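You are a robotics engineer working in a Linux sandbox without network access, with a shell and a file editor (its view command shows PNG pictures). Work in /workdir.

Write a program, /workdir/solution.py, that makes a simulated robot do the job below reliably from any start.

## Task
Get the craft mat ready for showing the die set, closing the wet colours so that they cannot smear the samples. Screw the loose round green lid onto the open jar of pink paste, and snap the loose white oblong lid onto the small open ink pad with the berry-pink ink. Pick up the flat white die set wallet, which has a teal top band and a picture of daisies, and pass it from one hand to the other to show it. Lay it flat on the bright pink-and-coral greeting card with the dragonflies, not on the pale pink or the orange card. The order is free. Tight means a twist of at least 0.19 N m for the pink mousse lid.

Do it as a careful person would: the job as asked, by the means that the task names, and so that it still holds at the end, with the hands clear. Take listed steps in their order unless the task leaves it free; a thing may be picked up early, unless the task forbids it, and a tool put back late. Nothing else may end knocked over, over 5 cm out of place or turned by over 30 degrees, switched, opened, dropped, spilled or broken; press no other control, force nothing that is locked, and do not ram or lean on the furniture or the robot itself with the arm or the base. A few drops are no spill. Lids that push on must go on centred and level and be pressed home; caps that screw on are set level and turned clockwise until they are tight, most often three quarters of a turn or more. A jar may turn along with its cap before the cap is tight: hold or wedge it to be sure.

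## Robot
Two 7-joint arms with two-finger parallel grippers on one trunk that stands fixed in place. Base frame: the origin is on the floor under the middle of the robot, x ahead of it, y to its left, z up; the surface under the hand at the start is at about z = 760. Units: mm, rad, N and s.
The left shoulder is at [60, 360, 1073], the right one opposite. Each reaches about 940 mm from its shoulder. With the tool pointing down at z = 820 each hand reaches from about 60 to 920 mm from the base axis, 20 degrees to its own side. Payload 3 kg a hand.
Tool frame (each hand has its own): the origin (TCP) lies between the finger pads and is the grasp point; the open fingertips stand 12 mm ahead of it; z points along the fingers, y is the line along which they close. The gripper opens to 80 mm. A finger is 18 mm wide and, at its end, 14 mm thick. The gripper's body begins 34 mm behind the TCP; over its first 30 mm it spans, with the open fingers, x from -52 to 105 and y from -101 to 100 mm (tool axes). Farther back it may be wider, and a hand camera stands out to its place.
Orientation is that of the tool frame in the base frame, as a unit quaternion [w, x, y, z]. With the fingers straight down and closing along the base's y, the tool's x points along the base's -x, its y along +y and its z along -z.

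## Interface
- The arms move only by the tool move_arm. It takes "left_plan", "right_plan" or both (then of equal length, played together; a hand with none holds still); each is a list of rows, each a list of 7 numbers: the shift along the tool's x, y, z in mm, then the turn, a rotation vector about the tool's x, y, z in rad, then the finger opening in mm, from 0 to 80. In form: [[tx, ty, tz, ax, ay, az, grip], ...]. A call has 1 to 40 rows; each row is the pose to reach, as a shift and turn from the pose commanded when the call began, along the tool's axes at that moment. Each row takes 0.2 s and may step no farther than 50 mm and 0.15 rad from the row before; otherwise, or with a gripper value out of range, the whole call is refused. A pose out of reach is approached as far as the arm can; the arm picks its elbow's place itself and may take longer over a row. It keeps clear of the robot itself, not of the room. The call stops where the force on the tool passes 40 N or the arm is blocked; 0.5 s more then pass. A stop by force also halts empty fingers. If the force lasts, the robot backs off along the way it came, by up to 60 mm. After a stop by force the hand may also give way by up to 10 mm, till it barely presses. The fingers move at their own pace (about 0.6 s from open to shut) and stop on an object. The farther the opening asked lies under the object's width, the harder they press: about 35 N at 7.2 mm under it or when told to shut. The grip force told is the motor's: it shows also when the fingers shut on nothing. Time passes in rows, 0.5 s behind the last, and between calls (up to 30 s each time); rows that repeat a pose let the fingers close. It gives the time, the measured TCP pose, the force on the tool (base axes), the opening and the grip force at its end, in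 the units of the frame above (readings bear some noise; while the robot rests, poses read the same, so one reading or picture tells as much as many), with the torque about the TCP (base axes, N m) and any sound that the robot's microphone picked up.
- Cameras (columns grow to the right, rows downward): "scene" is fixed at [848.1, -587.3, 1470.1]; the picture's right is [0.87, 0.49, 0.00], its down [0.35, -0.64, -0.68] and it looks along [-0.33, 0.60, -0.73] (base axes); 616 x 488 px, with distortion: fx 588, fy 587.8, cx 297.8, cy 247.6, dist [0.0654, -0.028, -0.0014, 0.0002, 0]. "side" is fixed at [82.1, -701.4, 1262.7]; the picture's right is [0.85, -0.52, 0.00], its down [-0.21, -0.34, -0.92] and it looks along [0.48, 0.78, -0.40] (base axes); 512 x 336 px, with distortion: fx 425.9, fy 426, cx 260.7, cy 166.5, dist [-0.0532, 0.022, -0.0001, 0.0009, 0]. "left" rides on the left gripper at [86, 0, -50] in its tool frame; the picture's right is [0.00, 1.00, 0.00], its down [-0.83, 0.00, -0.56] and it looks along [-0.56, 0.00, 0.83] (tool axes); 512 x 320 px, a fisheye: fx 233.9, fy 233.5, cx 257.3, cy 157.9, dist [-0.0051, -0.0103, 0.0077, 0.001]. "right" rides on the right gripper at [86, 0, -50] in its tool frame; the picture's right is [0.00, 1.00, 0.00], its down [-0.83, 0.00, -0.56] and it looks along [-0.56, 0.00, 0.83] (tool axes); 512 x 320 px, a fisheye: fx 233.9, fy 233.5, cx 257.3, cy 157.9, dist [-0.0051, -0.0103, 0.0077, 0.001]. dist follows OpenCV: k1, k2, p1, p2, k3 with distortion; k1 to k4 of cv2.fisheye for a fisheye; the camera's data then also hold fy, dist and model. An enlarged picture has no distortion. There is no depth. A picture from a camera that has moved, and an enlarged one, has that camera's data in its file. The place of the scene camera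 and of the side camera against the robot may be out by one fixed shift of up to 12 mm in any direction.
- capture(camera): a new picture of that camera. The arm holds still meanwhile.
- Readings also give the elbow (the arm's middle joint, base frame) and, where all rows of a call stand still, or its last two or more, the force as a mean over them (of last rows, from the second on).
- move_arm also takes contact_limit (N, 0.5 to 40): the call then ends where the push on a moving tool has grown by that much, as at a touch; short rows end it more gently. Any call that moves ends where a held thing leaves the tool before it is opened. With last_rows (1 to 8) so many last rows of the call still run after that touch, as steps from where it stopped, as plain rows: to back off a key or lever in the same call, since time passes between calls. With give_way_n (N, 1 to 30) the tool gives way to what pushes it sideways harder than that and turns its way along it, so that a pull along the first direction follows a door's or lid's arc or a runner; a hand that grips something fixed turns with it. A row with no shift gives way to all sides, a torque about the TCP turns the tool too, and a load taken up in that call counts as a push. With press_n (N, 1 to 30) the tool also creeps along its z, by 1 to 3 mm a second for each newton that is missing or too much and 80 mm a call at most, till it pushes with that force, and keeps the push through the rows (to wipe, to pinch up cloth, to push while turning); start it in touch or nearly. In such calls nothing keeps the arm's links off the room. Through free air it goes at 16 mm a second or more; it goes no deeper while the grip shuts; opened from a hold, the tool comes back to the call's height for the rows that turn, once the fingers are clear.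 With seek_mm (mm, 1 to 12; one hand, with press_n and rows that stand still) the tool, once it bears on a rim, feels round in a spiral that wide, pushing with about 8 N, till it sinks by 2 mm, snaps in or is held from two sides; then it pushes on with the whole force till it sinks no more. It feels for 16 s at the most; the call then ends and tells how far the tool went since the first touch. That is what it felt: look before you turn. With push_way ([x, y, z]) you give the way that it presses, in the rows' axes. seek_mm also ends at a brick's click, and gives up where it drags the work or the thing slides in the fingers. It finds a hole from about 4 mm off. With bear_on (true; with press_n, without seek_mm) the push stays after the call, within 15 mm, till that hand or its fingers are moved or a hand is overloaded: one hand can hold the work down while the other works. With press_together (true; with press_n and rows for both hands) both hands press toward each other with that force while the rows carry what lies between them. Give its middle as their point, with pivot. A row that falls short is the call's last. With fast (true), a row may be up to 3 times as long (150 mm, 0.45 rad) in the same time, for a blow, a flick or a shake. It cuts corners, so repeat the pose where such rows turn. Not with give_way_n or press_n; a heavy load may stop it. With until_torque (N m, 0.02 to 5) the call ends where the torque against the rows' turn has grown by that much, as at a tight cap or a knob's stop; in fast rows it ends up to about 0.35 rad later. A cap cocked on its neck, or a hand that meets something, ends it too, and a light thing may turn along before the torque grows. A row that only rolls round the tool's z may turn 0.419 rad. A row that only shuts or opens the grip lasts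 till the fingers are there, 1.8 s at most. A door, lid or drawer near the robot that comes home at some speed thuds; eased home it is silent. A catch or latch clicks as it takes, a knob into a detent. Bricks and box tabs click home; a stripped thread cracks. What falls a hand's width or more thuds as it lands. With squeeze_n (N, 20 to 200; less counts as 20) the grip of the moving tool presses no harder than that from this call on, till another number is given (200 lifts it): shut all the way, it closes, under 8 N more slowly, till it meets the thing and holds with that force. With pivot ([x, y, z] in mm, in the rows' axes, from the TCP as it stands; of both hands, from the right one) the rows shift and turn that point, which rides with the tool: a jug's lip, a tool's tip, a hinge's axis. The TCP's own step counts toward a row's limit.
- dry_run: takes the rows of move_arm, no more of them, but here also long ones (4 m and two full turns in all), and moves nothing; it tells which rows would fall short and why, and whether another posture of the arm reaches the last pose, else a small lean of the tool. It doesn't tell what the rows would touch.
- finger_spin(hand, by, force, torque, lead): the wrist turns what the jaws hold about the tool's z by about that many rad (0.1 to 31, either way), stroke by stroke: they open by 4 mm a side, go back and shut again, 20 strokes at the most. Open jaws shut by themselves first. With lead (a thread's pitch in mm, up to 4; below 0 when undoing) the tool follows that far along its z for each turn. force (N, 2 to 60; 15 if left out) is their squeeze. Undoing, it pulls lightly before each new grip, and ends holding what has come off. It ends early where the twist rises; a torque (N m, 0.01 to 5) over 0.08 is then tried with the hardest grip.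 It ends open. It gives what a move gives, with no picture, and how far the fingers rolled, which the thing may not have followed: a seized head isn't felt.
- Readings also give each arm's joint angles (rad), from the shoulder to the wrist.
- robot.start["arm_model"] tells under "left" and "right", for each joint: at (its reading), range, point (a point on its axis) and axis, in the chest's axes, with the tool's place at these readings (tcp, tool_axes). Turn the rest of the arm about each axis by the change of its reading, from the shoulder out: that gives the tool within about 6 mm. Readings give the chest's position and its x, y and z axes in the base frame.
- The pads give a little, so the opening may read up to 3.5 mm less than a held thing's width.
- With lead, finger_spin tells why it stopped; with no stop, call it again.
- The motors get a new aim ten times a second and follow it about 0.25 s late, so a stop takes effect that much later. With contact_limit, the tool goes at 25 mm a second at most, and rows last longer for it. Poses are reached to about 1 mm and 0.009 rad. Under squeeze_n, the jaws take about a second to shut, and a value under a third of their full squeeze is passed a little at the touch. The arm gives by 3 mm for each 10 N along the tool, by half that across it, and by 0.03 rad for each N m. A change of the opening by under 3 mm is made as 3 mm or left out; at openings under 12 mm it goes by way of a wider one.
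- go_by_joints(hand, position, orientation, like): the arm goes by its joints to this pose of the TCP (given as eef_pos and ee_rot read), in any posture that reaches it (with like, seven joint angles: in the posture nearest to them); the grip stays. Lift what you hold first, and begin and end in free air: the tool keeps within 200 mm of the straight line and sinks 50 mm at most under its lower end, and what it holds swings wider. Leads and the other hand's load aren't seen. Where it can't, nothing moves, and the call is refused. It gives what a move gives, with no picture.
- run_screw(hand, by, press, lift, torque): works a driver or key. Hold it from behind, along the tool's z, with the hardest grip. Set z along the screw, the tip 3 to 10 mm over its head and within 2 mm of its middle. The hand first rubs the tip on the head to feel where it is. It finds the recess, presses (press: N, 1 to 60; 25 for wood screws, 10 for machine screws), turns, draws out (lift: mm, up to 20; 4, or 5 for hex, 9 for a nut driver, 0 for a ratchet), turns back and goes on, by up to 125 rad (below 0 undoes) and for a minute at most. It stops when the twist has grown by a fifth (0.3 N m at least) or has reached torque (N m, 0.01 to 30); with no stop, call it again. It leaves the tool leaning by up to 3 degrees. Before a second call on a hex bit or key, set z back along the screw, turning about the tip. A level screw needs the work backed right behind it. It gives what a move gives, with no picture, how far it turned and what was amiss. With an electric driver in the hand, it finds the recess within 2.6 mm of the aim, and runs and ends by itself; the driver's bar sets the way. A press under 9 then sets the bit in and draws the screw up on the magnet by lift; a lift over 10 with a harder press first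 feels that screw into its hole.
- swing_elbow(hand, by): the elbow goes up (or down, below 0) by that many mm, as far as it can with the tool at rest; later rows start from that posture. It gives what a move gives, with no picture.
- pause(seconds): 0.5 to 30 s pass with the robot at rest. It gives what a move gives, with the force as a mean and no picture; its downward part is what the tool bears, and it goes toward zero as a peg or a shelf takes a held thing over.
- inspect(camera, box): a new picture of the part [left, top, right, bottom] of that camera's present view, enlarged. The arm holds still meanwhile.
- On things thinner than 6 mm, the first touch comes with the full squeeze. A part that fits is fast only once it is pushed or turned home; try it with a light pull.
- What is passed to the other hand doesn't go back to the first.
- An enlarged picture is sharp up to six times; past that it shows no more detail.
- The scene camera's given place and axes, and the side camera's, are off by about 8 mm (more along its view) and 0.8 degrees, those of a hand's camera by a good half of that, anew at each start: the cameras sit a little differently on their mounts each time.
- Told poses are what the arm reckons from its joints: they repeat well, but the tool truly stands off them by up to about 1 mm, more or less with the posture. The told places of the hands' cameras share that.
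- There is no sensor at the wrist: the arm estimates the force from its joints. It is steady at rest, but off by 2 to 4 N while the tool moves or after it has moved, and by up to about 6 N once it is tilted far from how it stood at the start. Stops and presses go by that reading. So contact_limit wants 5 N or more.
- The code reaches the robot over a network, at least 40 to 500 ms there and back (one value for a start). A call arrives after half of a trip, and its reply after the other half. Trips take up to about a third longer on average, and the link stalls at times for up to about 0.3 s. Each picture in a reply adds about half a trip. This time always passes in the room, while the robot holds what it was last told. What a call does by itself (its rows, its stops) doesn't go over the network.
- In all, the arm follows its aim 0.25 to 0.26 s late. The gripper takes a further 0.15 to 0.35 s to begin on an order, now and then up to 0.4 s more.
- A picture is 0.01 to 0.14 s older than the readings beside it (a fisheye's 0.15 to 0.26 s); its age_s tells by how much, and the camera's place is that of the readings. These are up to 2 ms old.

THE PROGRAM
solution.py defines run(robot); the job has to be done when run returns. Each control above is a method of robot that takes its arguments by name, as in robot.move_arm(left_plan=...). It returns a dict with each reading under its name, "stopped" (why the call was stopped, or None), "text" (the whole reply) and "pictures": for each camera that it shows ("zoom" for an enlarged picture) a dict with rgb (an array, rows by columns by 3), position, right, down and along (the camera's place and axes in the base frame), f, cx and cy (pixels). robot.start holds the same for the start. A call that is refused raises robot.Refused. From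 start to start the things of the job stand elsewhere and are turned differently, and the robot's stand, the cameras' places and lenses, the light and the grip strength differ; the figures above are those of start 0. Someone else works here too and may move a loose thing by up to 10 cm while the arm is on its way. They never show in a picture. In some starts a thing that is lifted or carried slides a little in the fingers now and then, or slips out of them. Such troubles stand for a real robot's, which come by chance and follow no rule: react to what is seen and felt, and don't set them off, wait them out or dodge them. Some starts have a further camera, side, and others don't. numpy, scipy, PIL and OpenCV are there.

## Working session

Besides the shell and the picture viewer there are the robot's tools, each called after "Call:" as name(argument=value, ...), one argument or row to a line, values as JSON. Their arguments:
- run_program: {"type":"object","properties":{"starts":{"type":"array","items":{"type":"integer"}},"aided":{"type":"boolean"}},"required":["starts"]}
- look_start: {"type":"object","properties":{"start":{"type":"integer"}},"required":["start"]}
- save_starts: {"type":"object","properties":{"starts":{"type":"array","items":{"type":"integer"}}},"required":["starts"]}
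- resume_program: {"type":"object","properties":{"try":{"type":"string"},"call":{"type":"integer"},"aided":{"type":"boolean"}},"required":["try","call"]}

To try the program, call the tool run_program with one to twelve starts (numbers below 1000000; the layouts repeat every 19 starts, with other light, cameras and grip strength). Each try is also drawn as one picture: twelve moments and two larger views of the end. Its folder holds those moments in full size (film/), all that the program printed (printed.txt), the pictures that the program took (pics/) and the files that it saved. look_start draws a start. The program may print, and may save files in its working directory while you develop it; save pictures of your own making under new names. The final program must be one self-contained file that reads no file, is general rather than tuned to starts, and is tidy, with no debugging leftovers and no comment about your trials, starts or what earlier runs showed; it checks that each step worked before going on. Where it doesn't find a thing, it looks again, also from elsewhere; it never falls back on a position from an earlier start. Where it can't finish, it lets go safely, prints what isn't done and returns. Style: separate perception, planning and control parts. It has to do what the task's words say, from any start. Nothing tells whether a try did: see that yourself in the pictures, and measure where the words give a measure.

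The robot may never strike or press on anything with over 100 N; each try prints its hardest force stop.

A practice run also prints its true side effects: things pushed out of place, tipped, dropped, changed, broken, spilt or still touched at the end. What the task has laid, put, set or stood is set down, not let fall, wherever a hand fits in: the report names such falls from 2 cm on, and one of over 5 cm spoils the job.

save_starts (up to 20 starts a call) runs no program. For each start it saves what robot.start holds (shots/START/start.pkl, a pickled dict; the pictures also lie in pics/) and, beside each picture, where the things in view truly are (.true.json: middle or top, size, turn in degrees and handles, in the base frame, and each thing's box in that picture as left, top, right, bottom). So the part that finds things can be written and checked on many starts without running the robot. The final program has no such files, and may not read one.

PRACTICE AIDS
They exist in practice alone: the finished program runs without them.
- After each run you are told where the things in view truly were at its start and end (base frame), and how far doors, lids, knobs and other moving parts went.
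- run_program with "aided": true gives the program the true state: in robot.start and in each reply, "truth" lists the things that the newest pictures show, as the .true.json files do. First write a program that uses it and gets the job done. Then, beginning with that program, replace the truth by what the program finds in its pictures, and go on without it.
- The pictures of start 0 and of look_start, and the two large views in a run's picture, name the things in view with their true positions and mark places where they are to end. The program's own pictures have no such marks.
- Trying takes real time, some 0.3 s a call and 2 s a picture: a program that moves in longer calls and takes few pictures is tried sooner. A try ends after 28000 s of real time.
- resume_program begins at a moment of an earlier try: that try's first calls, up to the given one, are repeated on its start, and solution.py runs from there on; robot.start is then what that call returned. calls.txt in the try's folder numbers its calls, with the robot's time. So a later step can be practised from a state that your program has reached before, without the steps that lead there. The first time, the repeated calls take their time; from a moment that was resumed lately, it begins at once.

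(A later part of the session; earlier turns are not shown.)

```bash
cd /workdir; awk '$1>=35 && $1<=49' runs/021_start116/log.txt | cut -c1-220; echo; awk '$1>=170 && $1<=199' runs/021_start110/log.txt | cut -c1-260
```

```text
 35   80.6     . r <[ 516.  -106.3  844.5] yaw -65.8 tilt 179.8> miss 0.3 0.003 w 66.9 31.7 F [-0.2  2.7 -2.1] q [ 0.2  0.3  0.2  2.3 -0.2  0.5 -1.4]   
 36   80.6   find open ink pad 0.94 [ 538.46 -155.1   774.24]
 37   80.6   measure open ink pad 1.0 <[ 538.3 -156.4  778.7] yaw 24.1 tilt 0.0> | true [539.0, -157.0, 773.0] -66.0 0 [766.0, 779.0]
 38   80.6   find white lid 0.89 [ 515.29 -105.81  840.5 ]
 39   80.6   measure white lid 1.0 <[ 515.1 -106.3  840.9] yaw 24.1 tilt 0.3> | true [516.0, -107.0, 836.0] -66.0 0 [829.0, 842.0]
 40   83.8     . r <[ 539.2 -155.7  832.8] yaw -65.8 tilt 179.8> miss 0.8 0.003 w 66.8 32.1 F [-1.5  2.4 -3.8] q [ 0.2  0.4  0.2  2.3 -0.2  0.5 -1.5]   
 41   85.2     . r <[ 539.5 -156.1  802.4] yaw -65.8 tilt 179.7> miss 0.4 0.003 w 66.8 32.1 F [-0.4  1.4 -2.1] q [ 0.2  0.4  0.2  2.3 -0.2  0.4 -1.5]   
 42   87.9     . r <[ 539.7 -155.6  787.9] yaw -65.8 tilt 179.6> miss 4.7 0.002 w 66.8 32.1 F [-1.1  1.1 -1.3] q [ 0.2  0.5  0.2  2.3 -0.2  0.4 -1.5] contact_limit=6 STOP stopped in row 10 (right hand): the force on the 
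 42   87.9 TOUCH white lid True [ 0.5   0.78 -0.39]
 43   90.6     . r <[ 541.  -155.3  786.4] yaw -65.8 tilt 179.7> miss 2.0 0.003 w 66.8 32.2 F [-2.6 -1.  21.5] q [ 0.2  0.5  0.2  2.3 -0.2  0.4 -1.5] press_n=22  heard: snap
 44   93.0     . r <[ 540.9 -155.5  786.7] yaw -65.8 tilt 179.6> miss 1.7 0.0 w 79.8 0.0 F [ 2.9  2.  -2.9] q [ 0.2  0.5  0.2  2.3 -0.2  0.4 -1.5]   
 45   94.3     . r <[ 539.3 -156.4  805.4] yaw -65.8 tilt 179.6> miss 12.5 0.0 w 79.8 0.1 F [-0.9  2.8 -1.6] q [ 0.2  0.4  0.2  2.3 -0.2  0.4 -1.5]   
 46   95.5     . r <[ 539.5 -155.9  817.9] yaw -65.8 tilt 179.6> miss 0.4 0.0 w 79.8 0.0 F [ 1.1  1.4 -2.6] q [ 0.2  0.4  0.2  2.3 -0.2  0.5 -1.5]   
 47   96.5     . r <[ 538.2 -155.7  834.9] yaw -65.9 tilt 179.7> miss 0.7 0.006 w 79.8 0.1 F [-1.4  1.7 -3.4] q [ 0.2  0.3  0.2  2.3 -0.1  0.5 -1.5]   
 48   96.5   find white lid 0.88 [ 544.34 -156.27  784.74]
 49   96.5   measure white lid 1.0 <[ 544.  -154.7  783.9] yaw 25.7 tilt 0.2> | true [545.0, -155.0, 778.0] -64.0 0 [772.0, 784.0]
 49   96.5 SEAT white lid [5.74 1.66 5.16] 0.2121346688630177

170  300.6     . r <[ 891.3 -104.8 1009.8] yaw 42.0 tilt 150.0> miss 0.5 0.002 w 79.8 0.1 F [ 1.2 -1.7 -0.6] q [-0.   1.   0.6  0.9 -0.3  0.8 -3.5]   
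171  304.9     . r <[ 443.6  110.9 1009.9] yaw 179.8 tilt 99.4> miss 0.3 0.004 w 79.8 0.1 F [ 2.7 -1.  -0.1] q [ 0.4  0.2  0.3  2.3  2.   1.  -1. ] joints  
172  306.9     . r <[393.5 111.  871.1] yaw 179.8 tilt 99.2> miss 0.3 0.007 w 79.8 0.1 F [ 3.3 -1.1 -0.1] q [ 0.4  0.5  0.3  2.3  2.2  1.1 -1.4]   
173  308.7     . l <[ 418.4  284.3 1032.9] yaw 129.9 tilt 179.9> miss 0.2 0.002 w 80.0 0.1 F [-1.2  1.4  2.3] q [ 0.2 -0.5  0.1  2.7  0.   1.  -0.7] joints  
175  311.0     . l <[ 477.   227.7 1046. ] yaw 170.0 tilt 155.0> miss 0.5 0.004 w 80.0 0.0 F [-0.4  0.1 -1.1] q [ 0.1 -0.   0.2  2.1  0.1  1.5  0.1] joints  
176  311.0   find wallet 0.88 [464.13 230.48 850.92]
176  311.0   measure wallet 0.96 <[464.  230.6 853. ] yaw 0.2 tilt 0.0> | true [463.0, 230.0, 848.0] -90.0 0 [847.0, 848.0]
177  315.0     . r <[393.4 170.7 872.9] yaw -179.8 tilt 99.4> miss 0.5 0.001 w 79.8 0.1 F [ 2.5 -1.8  0.1] q [ 0.5  0.6  0.3  2.2  2.2  1.  -1.4] contact_limit=8  
178  319.1     . r <[393.6 170.6 873. ] yaw -179.8 tilt 99.4> miss 0.4 0.001 w 2.3 39.6 F [ 2.6 -1.8 -0.1] q [ 0.5  0.5  0.3  2.2  2.2  1.  -1.4]   
179  321.1     . l <[ 399.8  419.8 1060.5] yaw -179.9 tilt 179.8> miss 0.6 0.003 w 80.0 0.0 F [0.1 0.1 0.7] q [-0.3 -0.6  0.1  2.7  0.1  1.1 -0.2] joints  
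180  322.6     . r <[393.  171.  903.2] yaw -179.8 tilt 99.4> miss 0.7 0.001 w 2.3 39.1 F [ 1.1 -1.1 -2. ] q [ 0.5  0.5  0.4  2.2  2.2  1.  -1.3]   
181  324.1     . r <[393.9 169.  951.5] yaw -179.5 tilt 90.1> miss 0.6 0.005 w 2.3 38.9 F [ 1.9 -0.7 -0.9] q [ 0.4  0.4  0.4  2.3  2.3  1.1 -1.3]   
182  325.8     . l <[ 419.   284.3 1135.5] yaw 130.1 tilt 179.7> miss 0.6 0.005 w 80.0 0.1 F [-1.   1.9 -0.6] q [ 0.2 -0.6  0.   2.5  0.   1.3 -0.7] joints  
184  328.1     . l <[ 476.5  228.5 1147.4] yaw 169.9 tilt 155.1> miss 0.6 0.003 w 80.0 0.0 F [-1.   0.9  1. ] q [ 0.1 -0.1  0.2  1.9  0.1  1.7  0.1] joints  
185  328.1   find wallet 0.83 [464.22 230.85 953.03]
185  328.1   measure wallet 0.94 <[463.7 233.  955. ] yaw -0.4 tilt 0.3> | true [463.0, 232.0, 951.0] -90.0 0 [950.0, 952.0]
186  331.2     . l <[ 464.5  422.  1053.1] yaw 179.8 tilt 90.2> miss 0.4 0.004 w 80.0 0.1 F [-3.7 -1.   4.2] q [-0.3  0.2 -0.4  2.3  1.1  2.  -1. ] joints  
187  333.0     . l <[463.9 352.1 952.5] yaw 179.7 tilt 89.8> miss 0.7 0.003 w 80.0 0.1 F [-0.7 -0.8  3.7] q [-0.2  0.3 -0.3  2.4  1.2  1.9 -1.2]   
188  335.9     . l <[464.4 301.9 952.8] yaw 179.7 tilt 90.0> miss 0.4 0.001 w 80.0 0.1 F [-0.9 -0.1  2.6] q [-0.2  0.3 -0.2  2.4  1.2  1.8 -1.2] contact_limit=8  
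189  337.8     . l <[464.4 302.  952.7] yaw 179.7 tilt 90.1> miss 0.4 0.003 w 2.3 39.2 F [-0.7 -0.2  3.1] q [-0.2  0.3 -0.2  2.4  1.2  1.8 -1.2]   
190  340.2     . r <[393.7 169.  951.1] yaw -179.6 tilt 89.8> miss 0.3 0.004 w 80.0 0.0 F [ 2.6 -1.4 -0.1] q [ 0.4  0.4  0.4  2.3  2.3  1.1 -1.3]   
191  342.1     . r <[393.1  69.7 951.1] yaw -179.7 tilt 89.8> miss 0.7 0.003 w 80.0 0.0 F [ 0.7 -1.3 -0.4] q [ 0.3  0.3  0.3  2.5  2.1  1.3 -1.3]   
192  343.5     . r <[ 393.5   68.7 1010.4] yaw -179.7 tilt 90.2> miss 0.8 0.004 w 80.0 0.0 F [ 0.6 -2.1 -0.3] q [ 0.3  0.1  0.3  2.5  2.1  1.2 -1.1]   
193  347.5     . r <[ 418.6  187.8 1134.4] yaw -129.9 tilt 179.8> miss 0.4 0.003 w 80.0 0.2 F [ 1.  -0.8 -1.1] q [ 0.6  0.3  0.4  1.5 -0.1  1.3  0.2] joints  
195  347.5 REFUSED go_by_joints it found no way there; nothing moved
196  353.7     . r <[ 452.6  247.7 1147.5] yaw -43.4 tilt 155.8> miss 3.1 0.057 w 80.0 0.1 F [ 0.2 -0.6 -0.5] q [ 0.6  1.   1.4  0.8 -1.5  2.  -1.1]   right hand out of reach, approached as far as the arm can: row 14 (row 14: the arm would meet the other arm; 
197  354.6     . r <[ 452.4  247.7 1147.6] yaw -43.5 tilt 155.8> miss 3.2 0.058 w 80.0 0.1 F [ 0.2 -0.9 -0.5] q [ 0.6  1.   1.4  0.8 -1.5  2.  -1.1]   right hand out of reach, approached as far as the arm can: row 1 (row 1: the arm would meet the other arm; sh
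198  355.5     . r <[ 452.4  247.7 1147.6] yaw -43.5 tilt 155.8> miss 3.2 0.058 w 80.0 0.1 F [ 0.2 -0.7 -0.5] q [ 0.6  1.   1.4  0.8 -1.5  2.  -1.1]   right hand out of reach, approached as far as the arm can: row 1 (row 1: the arm would meet the other arm; sh
198  355.5 TROUBLE show_wallet the right arm cannot reach its goal
```

```bash
cd /workdir && ls -la . src dev | head -120 && wc -l src/*.py && cat dev/build.sh
```

```text
.:
total 100
drwxr-xr-x  8 agent agent  4096 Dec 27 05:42 .
drwxr-xr-x 22 root  root   4096 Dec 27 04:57 ..
drwxr-xr-x  2 agent agent  4096 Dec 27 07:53 dev
drwxr-xr-x  2 agent agent  4096 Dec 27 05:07 pics
drwxr-xr-x 59 agent agent  4096 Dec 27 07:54 runs
drwxr-xr-x 21 agent agent  4096 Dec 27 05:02 shots
-rw-r--r--  1 agent agent 64971 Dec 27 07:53 solution.py
drwxr-xr-x  2 agent agent  4096 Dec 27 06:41 src
drwxr-xr-x  3 agent agent  4096 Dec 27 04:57 start0
-rw-r--r--  1 agent agent   768 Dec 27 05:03 tools_list.py

dev:
total 196
drwxr-xr-x 2 agent agent  4096 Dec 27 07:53 .
drwxr-xr-x 8 agent agent  4096 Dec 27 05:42 ..
-rw-r--r-- 1 agent agent   344 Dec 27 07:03 build.sh
-rw-r--r-- 1 agent agent  1179 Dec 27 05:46 c1.py
-rw-r--r-- 1 agent agent   970 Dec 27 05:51 c10.py
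-rw-r--r-- 1 agent agent  1006 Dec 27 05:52 c11.py
-rw-r--r-- 1 agent agent  1920 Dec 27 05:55 c12.py
-rw-r--r-- 1 agent agent   906 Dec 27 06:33 c13.py
-rw-r--r-- 1 agent agent  1100 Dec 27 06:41 c14.py
-rw-r--r-- 1 agent agent   712 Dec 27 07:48 c15.py
-rw-r--r-- 1 agent agent   770 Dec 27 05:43 c2.py
-rw-r--r-- 1 agent agent   809 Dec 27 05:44 c3.py
-rw-r--r-- 1 agent agent   538 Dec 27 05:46 c4.py
-rw-r--r-- 1 agent agent   700 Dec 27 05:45 c5.py
-rw-r--r-- 1 agent agent   613 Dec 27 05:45 c6.py
-rw-r--r-- 1 agent agent  1604 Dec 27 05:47 c7.py
-rw-r--r-- 1 agent agent  1186 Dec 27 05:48 c8.py
-rw-r--r-- 1 agent agent  1600 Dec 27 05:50 c9.py
-rw-r--r-- 1 agent agent   742 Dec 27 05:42 data.py
-rw-r--r-- 1 agent agent  1130 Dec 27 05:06 e1.py
-rw-r--r-- 1 agent agent   796 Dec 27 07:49 e10.py
-rw-r--r-- 1 agent agent  2390 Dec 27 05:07 e2.py
-rw-r--r-- 1 agent agent  1241 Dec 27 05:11 e3.py
-rw-r--r-- 1 agent agent  2369 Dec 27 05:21 e4.py
-rw-r--r-- 1 agent agent  2826 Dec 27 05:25 e5.py
-rw-r--r-- 1 agent agent  5244 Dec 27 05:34 e6.py
-rw-r--r-- 1 agent agent  2574 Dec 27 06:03 e7.py
-rw-r--r-- 1 agent agent  1513 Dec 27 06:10 e8.py
-rw-r--r-- 1 agent agent  1409 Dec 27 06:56 e9.py
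-rw-r--r-- 1 agent agent  1413 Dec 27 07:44 jar1.py
-rw-r--r-- 1 agent agent  1338 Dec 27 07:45 jar2.py
-rw-r--r-- 1 agent agent   517 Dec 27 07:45 jar3.py
-rw-r--r-- 1 agent agent   440 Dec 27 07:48 jar4.py
-rw-r--r-- 1 agent agent  1790 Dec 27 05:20 kin0.py
-rw-r--r-- 1 agent agent  3839 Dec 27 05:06 lib0.py
-rw-r--r-- 1 agent agent  4652 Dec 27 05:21 lib1.py
-rw-r--r-- 1 agent agent  2387 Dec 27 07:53 log.py
-rw-r--r-- 1 agent agent   687 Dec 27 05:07 mont.py
-rw-r--r-- 1 agent agent  1885 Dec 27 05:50 mounts.pkl
-rw-r--r-- 1 agent agent 12434 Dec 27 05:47 pv.py
-rw-r--r-- 1 agent agent   390 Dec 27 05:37 show.py
-rwxr-xr-x 1 agent agent   248 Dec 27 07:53 sum.sh
-rw-r--r-- 1 agent agent  1161 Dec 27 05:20 t1.py
-rw-r--r-- 1 agent agent   791 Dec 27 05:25 t2.py

src:
total 76
drwxr-xr-x 2 agent agent  4096 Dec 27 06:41 .
drwxr-xr-x 8 agent agent  4096 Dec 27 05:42 ..
-rw-r--r-- 1 agent agent  3645 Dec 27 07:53 a_geometry.py
-rw-r--r-- 1 agent agent 15938 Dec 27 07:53 b_perception.py
-rw-r--r-- 1 agent agent  3943 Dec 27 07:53 c_things.py
-rw-r--r-- 1 agent agent  3555 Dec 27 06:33 d_relief.py
-rw-r--r-- 1 agent agent  3536 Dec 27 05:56 e_arm.py
-rw-r--r-- 1 agent agent  9569 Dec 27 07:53 f_plan.py
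-rw-r--r-- 1 agent agent  7297 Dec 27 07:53 g_hand.py
-rw-r--r-- 1 agent agent 15101 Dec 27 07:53 h_job.py
  117 src/a_geometry.py
  308 src/b_perception.py
   69 src/c_things.py
   66 src/d_relief.py
   68 src/e_arm.py
  191 src/f_plan.py
  150 src/g_hand.py
  357 src/h_job.py
 1326 total
#!/bin/bash
# dev build (with logging) unless called with "final"
cd /workdir
if [ "$1" = final ]; then cat src/*.py | grep -v '#DEV$' > solution.py; else cat src/*.py dev/log.py > solution.py; for a in "$@"; do echo "$a" >> solution.py; done; fi
python3 -c "import ast;ast.parse(open('solution.py').read())" && python3 -B -c "import solution"
```

```bash
cd /workdir && cat src/f_plan.py src/g_hand.py
```

```text
# ======================================================================================
# Planning: where to look from
# ======================================================================================

CARRY_Z = TABLE_Z + 130  # the tool passes over everything on the table at this height
TRAVEL_Z = TABLE_Z + 250  # and changes its posture at this one
SIDES = {"left": 1, "right": -1}

# The camera's place, its azimuth and the tool's lean (degrees) for the views that cover the table.
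SURVEY = {"left": [(300, 200, 1130, 180, 0), (540, 330, 1100, 130, 0), (720, 170, 1100, 60, 20),
                   (480, 60, 1120, 240, 10), (400, 150, 1140, 190, 32)],
          "right": [(330, -150, 1100, 180, 0), (560, -330, 1100, 230, 0), (780, -250, 1100, 300, 10),
                    (760, -50, 1100, 360, 25), (540, -100, 1100, 350, 32), (380, -20, 1130, 300, 30)]}


def camera_at(place, axes):
    return Pose(place - axes @ CAMERA.p, axes)


def parking(side):
    return Pose(np.array([400.0, 420.0 * SIDES[side], 1060.0]), leaning(np.pi, 0))


def survey_poses(side, number):
    """The poses for a survey; each further survey looks from somewhat different places."""
    shift = 45 * heading(2.4 * number) * min(number, 1)
    return [camera_at(np.add(place, shift), leaning(rad(azimuth), rad(lean))) for *place, azimuth, lean in SURVEY[side]]


def overviews(model, side, point):
    """Two poses that look down at a point from different ways, so that glare spoils one at most."""
    ways = rad([(130, 0), (170, 25), (80, 25), (40, 25)])
    choices = [leaning(azimuth * SIDES[side], lean) for azimuth, lean in ways]
    poses = [camera_at(point - 280 * (axes @ CAMERA.R)[:, 2], axes).not_below(TRAVEL_Z) for axes in choices]
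    return [pose for pose in poses if model.posture(pose) is not None][:2]


def beside(point, axes):
    """A pose whose camera sees both the point and, next to it, what the fingers hold."""
    return Pose(point + 70 * UP + 55 * np.cross(axes[:, 1], UP), axes)


# ======================================================================================
# Planning: the lids
# ======================================================================================

HAND_UNDERSIDE = np.array([(x, y, -30) for x in (-32, 0, 32) for y in range(-100, 101, 20)]
                          + [(x, y, -30) for x in (-52, 60, 85, 105) for y in (-20, 0, 20)]
                          + [(0, side * y, z) for side in (-1, 1) for y, z in ((50, 0), (66, -20))], float)
STROKE = rad(55)  # the turn of one stroke of the wrist
FINGERTIP = np.array([-7.0, 0.0, 11.0])  # between the edges with which leant fingers bear on a flat top


def lid_grip(model, relief, lid, pose, lean, wanted):
    """The grip on a lid that has most room and, of those, is nearest to the wanted azimuth. An oblong lid
    is taken by its ends, which stay free even where its pad stands close beside another."""
    turns = np.arange(0, 2 * np.pi, np.pi / 12) if lid is JAR_LID else pose.yaw + rad([90, -90])
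    normal = pose.R[:, 2]
    grips = [Pose(pose.p + 3 * normal, tilting(normal) @ leaning(azimuth, lean)) for azimuth in turns]
    grips.sort(key=lambda grip: relief.overlap(grip.apply(HAND_UNDERSIDE)) - 12 * np.cos(grip.yaw - wanted))
    for grip in grips:
        if model.follows([grip.not_below(CARRY_Z), grip]):
            return grip
    raise Trouble(f"the {lid.name} is out of reach")


def pad_stance(model, pad):
    """The tool's azimuth and lean over the ink pad, the way round that leaves the wrist most play."""
    for azimuth in sorted(pad.yaw + rad([90, -90]), key=np.sin):
        grip = Pose(pad.p, leaning(azimuth, 0))
        if model.follows([beside(pad.p, grip.R), grip]):
            return azimuth, 0.0
    raise Trouble("the ink pad is out of reach")


def stroke(start, point, angle, drift=np.zeros(3)):
    """Poses that turn clockwise about the upright through a point, while that drifts."""
    shares = np.linspace(0, 1, 9)[1:]
    return [start.swung(point, -share * angle * UP).shifted(share * drift) for share in shares]


def jar_stance(model, jar):
    """The azimuth at which strokes on the jar begin, and the least lean that brings them within reach."""
    bearing = np.arctan2(*(jar.p - model.points[0])[1::-1])
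    for lean, azimuth in itertools.product(rad([25, 30, 35, 40]), bearing + rad([25, 10, -10])):
        start = Pose(jar.p + 25 * UP + 10 * heading(bearing), leaning(azimuth, lean))
        if model.follows([beside(jar.p, start.R), start.raised(20), *stroke(start, start.p, STROKE)]):
            return azimuth, lean
    raise Trouble("the jar is out of reach")


def lid_home(lid, vessel, place, held):
    """Where the lid comes to rest on its open vessel, turned as little as may be from how it is held."""
    yaw = place.yaw + np.round((held.yaw - place.yaw) / vessel.period) * vessel.period if vessel.period else held.yaw
    return Pose.level(*place.p + lid.size[2] / 2 * UP, yaw)


def sits_on(lid, vessel, rise):
    """Whether a lid's pose is centred and level on a vessel's, with its top no more than rise higher."""
    return np.linalg.norm((lid.p - vessel.p)[:2]) < 15 and lid.tilt < rad(3) and 0 < lid.p[2] - vessel.p[2] < rise


# ======================================================================================
# Planning: the wallet
# ======================================================================================

SHOWING_LIFT = 100.0  # how high over its rack the wallet is shown and passed
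# How far inside the wallet's edge the hands hold it. In the left hand the edge has to lie on the
# finger pad's face, from where it can slide down when the wallet is laid.
BITES = {"right": 14.0, "left": 6.0}
SKID = 3.0  # how far the wallet moves on as it slides off the finger


def way_across(wallet, direction):
    """The wallet's own axis that is nearest to a direction, and its extent along and across that axis."""
    index = np.argmax(np.abs(direction @ wallet.R[:, :2]))
    return wallet.R[:, index] * np.sign(direction @ wallet.R[:, index]), WALLET.size[index], WALLET.size[1 - index]


def edge_grip(wallet, side, end=0):
    """A flat grip on the edge that faces an arm, in its middle or near an end, with the camera towards the robot."""
    inward, depth, length = way_across(wallet, -SIDES[side] * LEFT)
    normal = wallet.R[:, 2]
    point = wallet.p - normal * WALLET.size[2] / 2 - inward * (depth / 2 - BITES[side])
    point += np.cross(normal, inward) * end * (length / 2 - 32)
    return Pose(point, axes_from(inward, -SIDES[side] * normal))


def tipped(pose, wallet, side, angle):
    """The pose swung up about the wallet's edge that is farthest from an arm."""
    inward, depth, _ = way_across(wallet, -SIDES[side] * LEFT)
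    return pose.swung(wallet.p + inward * depth / 2, angle * np.cross(UP, inward))


def overhang_grip(views, wallet):
    """The flat grip for the right hand at the corner that has most room for a finger under it."""
    def room(grip):
        return room_under(views, wallet, plane_points(grip.shifted(-40 * UP), (15, 15), 3))

    grip = max((edge_grip(wallet, "right", end) for end in (-1, 1)), key=room)
    log('  room', [room(edge_grip(wallet, "right", end)) for end in (-1, 1)])  #DEV
    if room(grip) < 0.5 or wallet.p[2] < TABLE_Z + 60:
        raise Trouble("no corner of the wallet stands free")
    return grip


def laying(card, held):
    """For a wallet held in the left hand: the tool's pose that sets its far edge on the card, and the poses
    along which the lower finger, once opened, lets its near edge down. The last step is brisk, so that the
    finger leaves the wallet behind."""
    choices = [Pose.level(*card.p + 4 * UP, card.yaw + quarter * np.pi / 2) for quarter in range(4)]
    wallet = min(choices, key=lambda pose: (pose @ held.inverse()).R[1, 2])
    inward, depth, _ = way_across(wallet, -LEFT)
    wallet = wallet.shifted(-SKID * inward)
    slope, steep = rad(37), rad(60)
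    start = tipped(wallet @ held.inverse(), wallet, "left", slope)

    def near_edge(angle):
        return tipped(wallet.shifted(-inward * depth / 2), wallet, "left", angle).p

    opened = slope - np.arcsin(OPEN / 2 / depth)
    rest = start.inverse().apply(near_edge(opened))
    lowest = np.arcsin((8 + (12 - rest[2]) * np.sin(steep)) / depth)
    path = []
    for share in np.linspace(0, 1, 13)[1:]:
        axes = turn(share * (steep - slope) * np.cross(UP, inward)) @ start.R
        path.append(Pose(near_edge(opened + share * (lowest - opened)) - axes @ rest, axes))
    return start, path + [path[-1], path[-1].shifted(3 * UP - 45 * inward)]


def lies_on(wallet, card):
    return wallet.near(card, 25) and wallet.tilt < rad(7)


def dragging(model, relief, wallet, card):
    """The left tool's pose that presses on a lying wallet, if possible beside the card so that this stays
    behind, and the shift that brings the wallet to the card's middle."""
    shift = (card.p - wallet.p) * [1, 1, 0]
    spots = wallet.apply([(x, y, 12) for x in (-60, 0, 60) for y in (-40, 0, 40)])
    starts = [Pose(spot, leaning(azimuth, 0)) for spot in spots for azimuth in rad([90, 135, 180, 225])]

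    def cost(start):
        hand = np.vstack([start.shifted(share * shift).apply(HAND_UNDERSIDE) for share in (0, 0.5, 1)])
        return relief.overlap(hand) + (start.p - wallet.p) @ unit(shift)

    for start in sorted(starts, key=cost):
        if model.follows([start.not_below(TRAVEL_Z), start, start.shifted(shift)]):
            return start, shift
    raise Trouble("the wallet is out of reach")


# ======================================================================================
# Control: one hand
# ======================================================================================

class Hand:
    """Moves one arm by poses in the base frame, and takes its camera's pictures."""

    def __init__(self, robot, side):
        self.robot, self.side = robot, side
        self.model = ArmModel(robot.start, side)
        self.reply = robot.start
        self.aim = self.tcp  # the pose last commanded
        self.opening = OPEN  # the opening last commanded
        self.load, self.source = None, None  # the thing held, and the pose at which it was taken
        self.mount, self.cast = np.zeros(6), np.ones(3)

    def read(self, name):
        return np.array(self.reply[f"{self.side}_{name}"], float)

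    @property
    def tcp(self):
        return Pose(self.read("eef_pos"), Rotation.from_quat(np.roll(self.read("ee_rot"), -1)).as_matrix())

    @property
    def width(self):
        return float(self.read("grip_width"))

    def heard(self, sound):
        return any(sound in text for text in self.reply["text"].splitlines() if text.startswith("heard"))

    def wait(self, seconds):
        self.reply = self.robot.pause(seconds=seconds)

    def play(self, poses, openings=None, **options):
        """Plays the poses as the rows of one call. Returns whether it ran to its end."""
        openings = np.broadcast_to(self.opening if openings is None else openings, len(poses))
        steps = [self.aim.inverse() @ pose for pose in poses]
        rows = [np.hstack([step.p, turn_vector(step.R), opening]).tolist() for step, opening in zip(steps, openings)]
        self.reply = self.robot.move_arm(**{f"{self.side}_plan": rows}, **options)
        self.aim, self.opening = self.tcp if self.reply["stopped"] else poses[-1], float(openings[-1])
        log_call(self, poses[-1], options)  #DEV
        return not self.reply["stopped"]

    def follow(self, path, **options):
        return all(self.play(path[first:first + 20], **options) for first in range(0, len(path), 20))

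    def move(self, goal, step=40.0, slack=4.0):
        """Goes straight through free air, turning the way round that the wrist allows."""
        for _ in range(3):
            if self.tcp.near(goal, 1.3, 0.012) and self.aim.near(goal, 0.3, 0.003):
                return
            joints = self.read("joint angles")
            ways = [line(self.aim, goal, step, long_way) for long_way in (False, True)]
            if not self.follow(next((way for way in ways if self.model.follows(way, joints)), ways[0])):
                raise Trouble(f"the {self.side} arm {self.reply['stopped']}")
            if not self.tcp.near(goal, 1.3, 0.012):
                self.aim = self.tcp
        if not self.tcp.near(goal, slack, slack / 100):
            raise Trouble(f"the {self.side} arm cannot reach its goal")

    def withdraw(self):
        """Draws back from what it is at, and goes up to where it may change its posture."""
        if self.aim.p[2] < TRAVEL_Z - 40:
            self.move(self.aim.shifted(-40 * self.aim.R[:, 2]), 15, 30)
        self.move(self.aim.not_below(TRAVEL_Z), slack=80)

    def feel(self, goal, force, step=5.0):
        """Goes slowly towards the goal. Returns whether it touched something on the way."""
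        return not self.follow(line(self.aim, goal, step), contact_limit=force)

    def press(self, path, force):
        """Follows the path while pushing down."""
        return self.play(path, press_n=force, push_way=(-self.aim.R.T @ UP).tolist())

    def approach(self, goal):
        """Goes to a pose near the table, over whatever stands in between."""
        if not goal.near(self.aim.raised(goal.p[2] - self.aim.p[2]), 20, 0.2):
            self.move(self.aim.not_below(CARRY_Z))
            self.move(goal.not_below(CARRY_Z), 30)
        self.move(goal, 25)

    def travel(self, goal):
        """Changes posture high over the table, to a pose over the goal."""
        self.move(self.aim.not_below(TRAVEL_Z), slack=80)
        goal = goal.not_below(TRAVEL_Z)
        joints = self.model.posture(goal)
        if joints is None:
            raise Trouble(f"the {self.side} arm cannot reach its goal")
        quaternion = np.roll(Rotation.from_matrix(goal.R).as_quat(), 1)
        with suppress(self.robot.Refused):
            self.reply = self.robot.go_by_joints(hand=self.side, position=goal.p.tolist(),
                                                 orientation=quaternion.tolist(), like=joints.tolist())
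            self.aim = self.tcp if self.reply["stopped"] else goal
            log_call(self, goal, 'joints')  #DEV
        self.move(goal)

    def park(self):
        if self.load:
            self.approach(Pose(parking(self.side).p - 100 * UP, self.aim.R))
        elif not self.aim.near(parking(self.side), 5, 0.1):
            self.travel(parking(self.side))

    def grip(self, opening, rows=1):
        """Opens or shuts the fingers, gently if it is spread over many rows."""
        self.play([self.aim] * (rows + 1), np.append(np.linspace(self.width, opening, rows + 1)[1:], opening))

    def holds(self, thing):
        """Whether the shut fingers stand as far apart as they should on this thing."""
        meant = thing.size[2] if thing is WALLET else thing.size[0]
        return max(meant - 6, 1.0) < self.width < meant + 6

    def take(self, thing, rows=1):
        self.grip(0, rows)
        if not self.holds(thing):
            raise Trouble(f"the {self.side} hand has missed the {thing.name}")
        self.load, self.source = thing, self.aim

    def release(self, rows=1):
        self.grip(OPEN, rows)
        self.load = None

    def look(self):
        picture = self.robot.capture(camera=self.side)["pictures"][self.side]
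        return View(picture, self.width, self.mount, self.cast)

    def enlarge(self, view, middle, radius):
        """A closer picture of a ball in the view that the camera has now."""
        height, width = view.rgb.shape[:2]
        half = view.focal[0] * np.arcsin(min(radius / np.linalg.norm(middle - view.camera.p), 0.9))
        pixel = np.clip(view.project(middle), 0, [width, height])
        box = np.clip([pixel - half, pixel + half], 0, [width, height]).astype(int).ravel().tolist()
        picture = self.robot.inspect(camera=self.side, box=box)["pictures"]["zoom"]
        return View(picture, self.width, self.mount, self.cast)

    def sight(self, thing, middle, half, tilt=1e-4):
        """The exact pose of a small thing near the middle, from a plain and an enlarged picture, or None."""
        view = self.look()
        rough = find_thing([view], thing, middle, half, [middle[2]], tilt)
        return rough and measure_thing([self.enlarge(view, rough.p, thing.size[0] / 2 + 12)], thing, rough, tilt)

    def overview(self, thing, middle, tilt=1e-4):
        """The exact pose of a large thing near the middle, from two views high over it, or None."""
        views = []
        for pose in overviews(self.model, self.side, middle):
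            self.travel(pose)
            views.append(self.look())
        rough = find_thing(views, thing, middle, 130, [middle[2]], tilt) if views else None
        return rough and measure_thing(views, thing, rough, tilt)
```

```bash
cd /workdir && cat src/h_job.py
```

```text
# ======================================================================================
# Control: the job
# ======================================================================================

TIGHT = 0.19  # N m
ATTEMPTS = 6


class Job:
    """The steps of the job. Each can be called again after a Trouble, and goes on from how things stand."""

    def __init__(self, robot):
        self.left, self.right = Hand(robot, "left"), Hand(robot, "right")
        self.places = {}  # where each thing was last seen
        self.lost = set(THINGS)  # the things that have to be looked for
        self.surveys, self.views, self.relief = 0, [], None
        self.covered = set()  # the vessels on which a lid has been set
        self.snapped = False  # whether the ink pad's lid has been heard to snap
        self.loose_top = None  # the height of the jar's lid before it was turned
        self.passed = False  # whether the wallet has changed hands

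    # ---- Keeping track of the things ----

    def survey(self):
        """Looks over the whole table with the empty hands for all that is lost."""
        self.views = []
        for hand, other in ((self.left, self.right), (self.right, self.left)):
            if not hand.load:
                other.park()
                self.views += self.tour(hand)
        self.surveys += 1
        self.relief = Relief(self.views)
        for thing in list(self.lost):
            self.note(thing, find_anywhere(self.views, thing))
        if WALLET not in self.lost:
            self.relief.add(WALLET, self.places[WALLET])

    def tour(self, hand):
        """One hand's views for a survey. The first ones also tell how its camera sits and sees grey."""
        views = []
        for pose in survey_poses(hand.side, self.surveys):
            if hand.model.posture(pose) is not None:
                hand.travel(pose)
                views.append(hand.look())
        if self.surveys == 0:
            hand.mount, hand.cast = calibrate_mount(views), colour_cast([view.picture for view in views])
            log('mount', hand.side, hand.mount * [1, 1, 1, 1e3, 1e3, 1e3], hand.cast)  #DEV
        return [View(view.picture, view.opening, hand.mount, hand.cast) for view in views]

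    def note(self, thing, pose):
        if pose is None:
            self.lost.add(thing)
        else:
            self.lost.discard(thing)
            self.places[thing] = pose

    def place(self, thing):
        if thing in self.lost:
            self.survey()
        if thing in self.lost:
            raise Trouble(f"the {thing.name} is not to be seen")
        return self.places[thing]

    def locate(self, thing, stance, tilt=1e-4):
        """Measures a small thing from the right hand's pose that stance gives for its place. If it is not
        there, looks for it from higher up and follows it."""
        hand = self.right
        for attempt in range(5):
            expected = self.place(thing)
            hand.approach(stance(expected).shifted(5 * attempt * heading(2.4 * attempt)))
            seen = hand.sight(thing, expected.p, 60, tilt)
            if seen and stance(seen).near(stance(expected), 12, 0.3):
                self.note(thing, seen)
                return seen
            log('MOVED', thing.name, expected, seen)  #DEV
            if seen is None:
                hand.withdraw()
                seen = find_anywhere([hand.look()], thing, expected.p, 150)
            self.note(thing, seen)
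        raise Trouble(f"the {thing.name} cannot be measured")

    # ---- Lids ----

    def pick_lid(self, lid, azimuth, lean):
        hand = self.right

        def grip_on(pose):
            return lid_grip(hand.model, self.relief, lid, pose, lean, azimuth)

        above = grip_on(self.place(lid))
        self.left.park()
        hand.travel(above)
        grip = grip_on(self.locate(lid, lambda pose: grip_on(pose).raised(50), 0.1))
        hand.approach(grip.raised(30))
        if hand.feel(grip, 8):
            raise Trouble(f"something is in the way at the {lid.name}")
        hand.take(lid)
        hand.move(grip.raised(40), 15)

    def set_lid(self, lid, vessel, stance):
        """Brings the lid to its vessel and lowers it over the rim, with the tool as stance gives it."""
        hand = self.right
        azimuth, lean = stance(hand.model, self.place(vessel))
        if hand.load is not lid:
            self.pick_lid(lid, azimuth, lean)
        for attempt in range(5):
            place = self.locate(vessel, lambda pose: beside(pose.p, leaning(*stance(hand.model, pose))))
            held = hand.sight(lid, hand.tcp.p - 4 * UP, 20, 0.1)
            if held is None:
                raise Trouble(f"the {lid.name} is not to be seen in the hand")
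            home = lid_home(lid, vessel, place, held).shifted(0.5 * attempt * heading(2.4 * attempt))
            goal = home @ held.inverse() @ hand.tcp
            hand.move(goal.raised(45), 20)
            hand.move(goal.raised(14), 15)
            touched = hand.feel(goal.raised(-5), 6, 2.0)
            log('TOUCH', lid.name, touched, hand.tcp.p - goal.p)  #DEV
            if touched and hand.holds(lid) and hand.tcp.p[2] < goal.p[2] + 3.3:
                self.note(lid, home)
                self.covered.add(vessel)
                return
            hand.move(hand.aim.raised(40), 15)
        raise Trouble(f"the {lid.name} does not go over the rim")

    def leave_lid(self):
        """Opens the fingers and lifts them off a lid."""
        hand = self.right
        if hand.load:
            hand.release()
        hand.move(hand.aim.raised(30), 12)
        if hand.opening < OPEN:
            hand.release()

    def see_lid(self, lid, axes):
        return self.locate(lid, lambda pose: Pose(pose.p + 50 * UP, axes), 0.05)

    def check_seat(self, lid, vessel, axes, rise):
        """The pose of a lid that sits on its vessel. One that does not will have to be set anew."""
        pose = self.see_lid(lid, axes)
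        log('SEAT', lid.name, pose.p - self.places[vessel].p, np.degrees(pose.tilt))  #DEV
        if not sits_on(pose, self.places[vessel], rise):
            self.covered.discard(vessel)
            raise Trouble(f"the {lid.name} does not sit on its place")
        return pose

    def bear_on(self, point, axes, force):
        """Presses the fingertips on a lid's top, to either side of this point."""
        hand = self.right
        tip = FINGERTIP * [np.sign(axes[2, 0].round(2)), 1, 1]
        hand.grip(46)
        hand.move(Pose(point + 5 * UP - axes @ tip, axes), 15)
        hand.press([hand.aim] * 10, force)

    def close_ink_pad(self):
        """Presses the lid home in the grip and, if it has not been heard to snap, again with the fingertips."""
        hand = self.right
        if INK_PAD not in self.covered:
            self.set_lid(PAD_LID, INK_PAD, pad_stance)
            hand.press([hand.aim] * 10, 22)
            self.snapped = hand.heard("snap")
            self.leave_lid()
        axes = leaning(*pad_stance(hand.model, self.places[INK_PAD]))
        lid = self.check_seat(PAD_LID, INK_PAD, axes, 9.5)
        if not self.snapped:
            self.bear_on(lid.p, axes, 30)
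            self.snapped = hand.heard("snap")
            self.leave_lid()
            self.check_seat(PAD_LID, INK_PAD, axes, 9.5 if self.snapped else 6)

    def close_jar(self):
        if JAR not in self.covered:
            self.set_lid(JAR_LID, JAR, jar_stance)
            self.leave_lid()
        axes = leaning(*jar_stance(self.right.model, self.places[JAR]))
        if self.loose_top is None:
            lid = self.check_seat(JAR_LID, JAR, axes, 10)
            self.loose_top = lid.p[2]
        else:
            lid = self.see_lid(JAR_LID, axes)
        self.screw_down(lid, axes)

    def screw_down(self, lid, axes):
        """Turns the lid under the fingertips, whose push also holds the jar against the mat, until it has
        sunk along its thread and is tight.

        The reading of the torque has an unknown offset that stays the same at rest. So a stroke's twist
        is at least what the reading falls by while the arm rests and the jar creeps out from under it.
        """
        hand, twist = self.right, 0.0
        for _ in range(14):
            self.bear_on(lid.p, axes, 30)
            homeward = np.clip((self.places[JAR].p - lid.p) * [1, 1, 0], -3, 3)
            hand.press(stroke(hand.aim, lid.p, STROKE if twist < TIGHT / 2 else STROKE / 4, homeward), 30)
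            twist = hand.read("wrist_torque")[2]
            hand.wait(5)
            twist -= hand.read("wrist_torque")[2]
            self.leave_lid()
            lid = self.see_lid(JAR_LID, axes)
            log('LID', lid.p - self.places[JAR].p, 'sunk', round(self.loose_top - lid.p[2], 1), 'twist', round(twist, 2))  #DEV
            if twist >= TIGHT and lid.p[2] < self.loose_top - 1.2 and lid.tilt < rad(3):
                return
        raise Trouble(f"the {JAR_LID.name} has not been felt to come tight")

    # ---- The wallet ----

    def check_wallet(self, hand, expected, tilt):
        """The wallet's pose, as this hand sees it from above."""
        self.note(WALLET, hand.overview(WALLET, expected.p, tilt))
        if WALLET in self.lost:
            raise Trouble("the wallet is not where it should be")
        return self.places[WALLET]

    def pick_wallet(self):
        """Takes the wallet by a corner that overhangs its rack, while the other hand watches from above."""
        hand = self.right
        expected = self.place(WALLET)
        flat = overhang_grip(self.views, expected)
        grip = tipped(flat, expected, "right", np.arcsin((TABLE_Z + 111 - flat.p[2]) / 135))
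        self.left.park()
        hand.travel(grip.shifted(50 * AHEAD - 60 * flat.R[:, 2]))
        hand.move(grip.shifted(-60 * flat.R[:, 2]), 25)
        wallet = self.check_wallet(self.left, expected, 1e-4)
        if not wallet.near(expected, 12, 0.1):
            self.lost.add(WALLET)
            raise Trouble("the wallet has moved")
        flat, grip = (wallet @ expected.inverse() @ pose for pose in (flat, grip))
        if hand.feel(grip, 8):
            raise Trouble("something is in the way at the wallet")
        hand.take(WALLET, 8)
        self.left.park()
        hand.move(grip.raised(30), 10)
        hand.move(flat.raised(SHOWING_LIFT), 15)
        self.note(WALLET, wallet.raised(SHOWING_LIFT))

    def pass_wallet(self):
        giver, taker = self.right, self.left
        grip = edge_grip(self.check_wallet(taker, self.places[WALLET], 0.1), "left")
        taker.travel(grip.shifted(120 * LEFT + 100 * UP))
        taker.move(grip.shifted(-50 * grip.R[:, 2]), 30)
        if taker.feel(grip, 8):
            raise Trouble("something is in the way at the wallet")
        taker.take(WALLET, 4)
        giver.release()
        self.passed = True
        giver.move(giver.aim.shifted(-100 * LEFT), 20)

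    def lay_wallet(self):
        hand = self.left
        held = hand.tcp.inverse() @ self.check_wallet(self.right, hand.tcp @ Pose(60 * UP, np.eye(3)), 0.1)
        self.right.park()
        for _ in range(4):
            expected = self.place(CARD)
            hand.move(laying(expected, held)[0].raised(70), 20)
            self.note(CARD, find_thing([hand.look()], CARD, expected.p, 130, [expected.p[2]]))
            if CARD not in self.lost and self.places[CARD].near(expected, 10):
                break
        self.set_wallet_down(self.place(CARD), held)

    def set_wallet_down(self, card, held):
        hand = self.left
        start, path = laying(card, held)
        hand.move(start.raised(20), 15)
        hand.feel(start.raised(2), 6, 3.0)
        hand.release(8)
        hand.follow(line(hand.aim, start, 3.0) + path)
        hand.move(hand.aim.shifted(30 * LEFT + 120 * UP), 25)
        self.note(WALLET, card)

    def drag_wallet(self, wallet):
        """Slides a wallet that lies flat, but off the card's middle, to there under the fingertips."""
        hand = self.left
        start, shift = dragging(hand.model, self.relief, wallet, self.place(CARD))
        hand.travel(start)
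        hand.grip(30)
        hand.move(start.raised(10), 25)
        hand.press([hand.aim] * 10, 6)
        hand.press(line(hand.aim, hand.aim.shifted(shift), 8), 6)
        hand.withdraw()
        hand.release()
        self.note(WALLET, wallet.shifted(shift))

    def show_wallet(self):
        self.place(CARD)
        if self.right.load is not WALLET and self.left.load is not WALLET:
            if not self.passed or self.place(WALLET).p[2] > TABLE_Z + 60:
                self.pick_wallet()
        if self.right.load is WALLET:
            self.pass_wallet()
        if self.left.load is WALLET:
            self.lay_wallet()
        self.right.park()
        for _ in range(3):
            wallet = self.check_wallet(self.left, self.places[WALLET], 0.05)
            log('LAID', wallet, self.places[CARD])  #DEV
            if lies_on(wallet, self.places[CARD]):
                return
            self.drag_wallet(wallet)
        raise Trouble("the wallet does not lie flat on the card")

    # ---- After a trouble ----

    def recover(self):
        """Notices what has slipped out of a hand, and gets the empty hands open and clear."""
        for hand in (self.right, self.left):
            hand.wait(1)
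            if hand.load and hand.holds(hand.load):
                continue
            if hand.load:
                self.lost.add(hand.load)
            hand.release()
            hand.withdraw()

    def let_go(self):
        """Sets down what is still held: back where it was taken, or the wallet, once passed, on the card."""
        self.recover()
        hand = self.right
        if hand.load:
            self.lost.add(hand.load)
            hand.approach(hand.source.raised(20))
            hand.feel(hand.source, 6)
            hand.release(6)
            hand.withdraw()
        if self.left.load:
            level = Pose.level(0, 0, 0, 0)
            hand.park()
            self.set_wallet_down(self.places[CARD], edge_grip(level, "left").inverse() @ level)


def attempt(robot, action):
    """Does an action. Returns what went wrong, or None."""
    try:
        action()
    except (Trouble, robot.Refused) as trouble:
        log('TROUBLE', action.__name__, trouble)  #DEV
        return str(trouble)
    return None


def run(robot):
    log_start(robot)  #DEV
    job = Job(robot)
    steps = {"snapping the lid on the ink pad": job.close_ink_pad,
             "screwing the lid tight on the jar": job.close_jar,
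             "showing the wallet and laying it on the card": job.show_wallet}
    steps = only(steps)  #DEV
    for name, step in steps.items():
        for count in range(1, ATTEMPTS + 1):
            trouble = attempt(robot, step)
            if trouble is None:
                break
            attempt(robot, job.let_go if count % 3 == 0 else job.recover)
        else:
            print(f"Not done: {name} ({trouble}).")
    for hand in (job.left, job.right):
        attempt(robot, hand.park)
    log_end(robot)  #DEV
```

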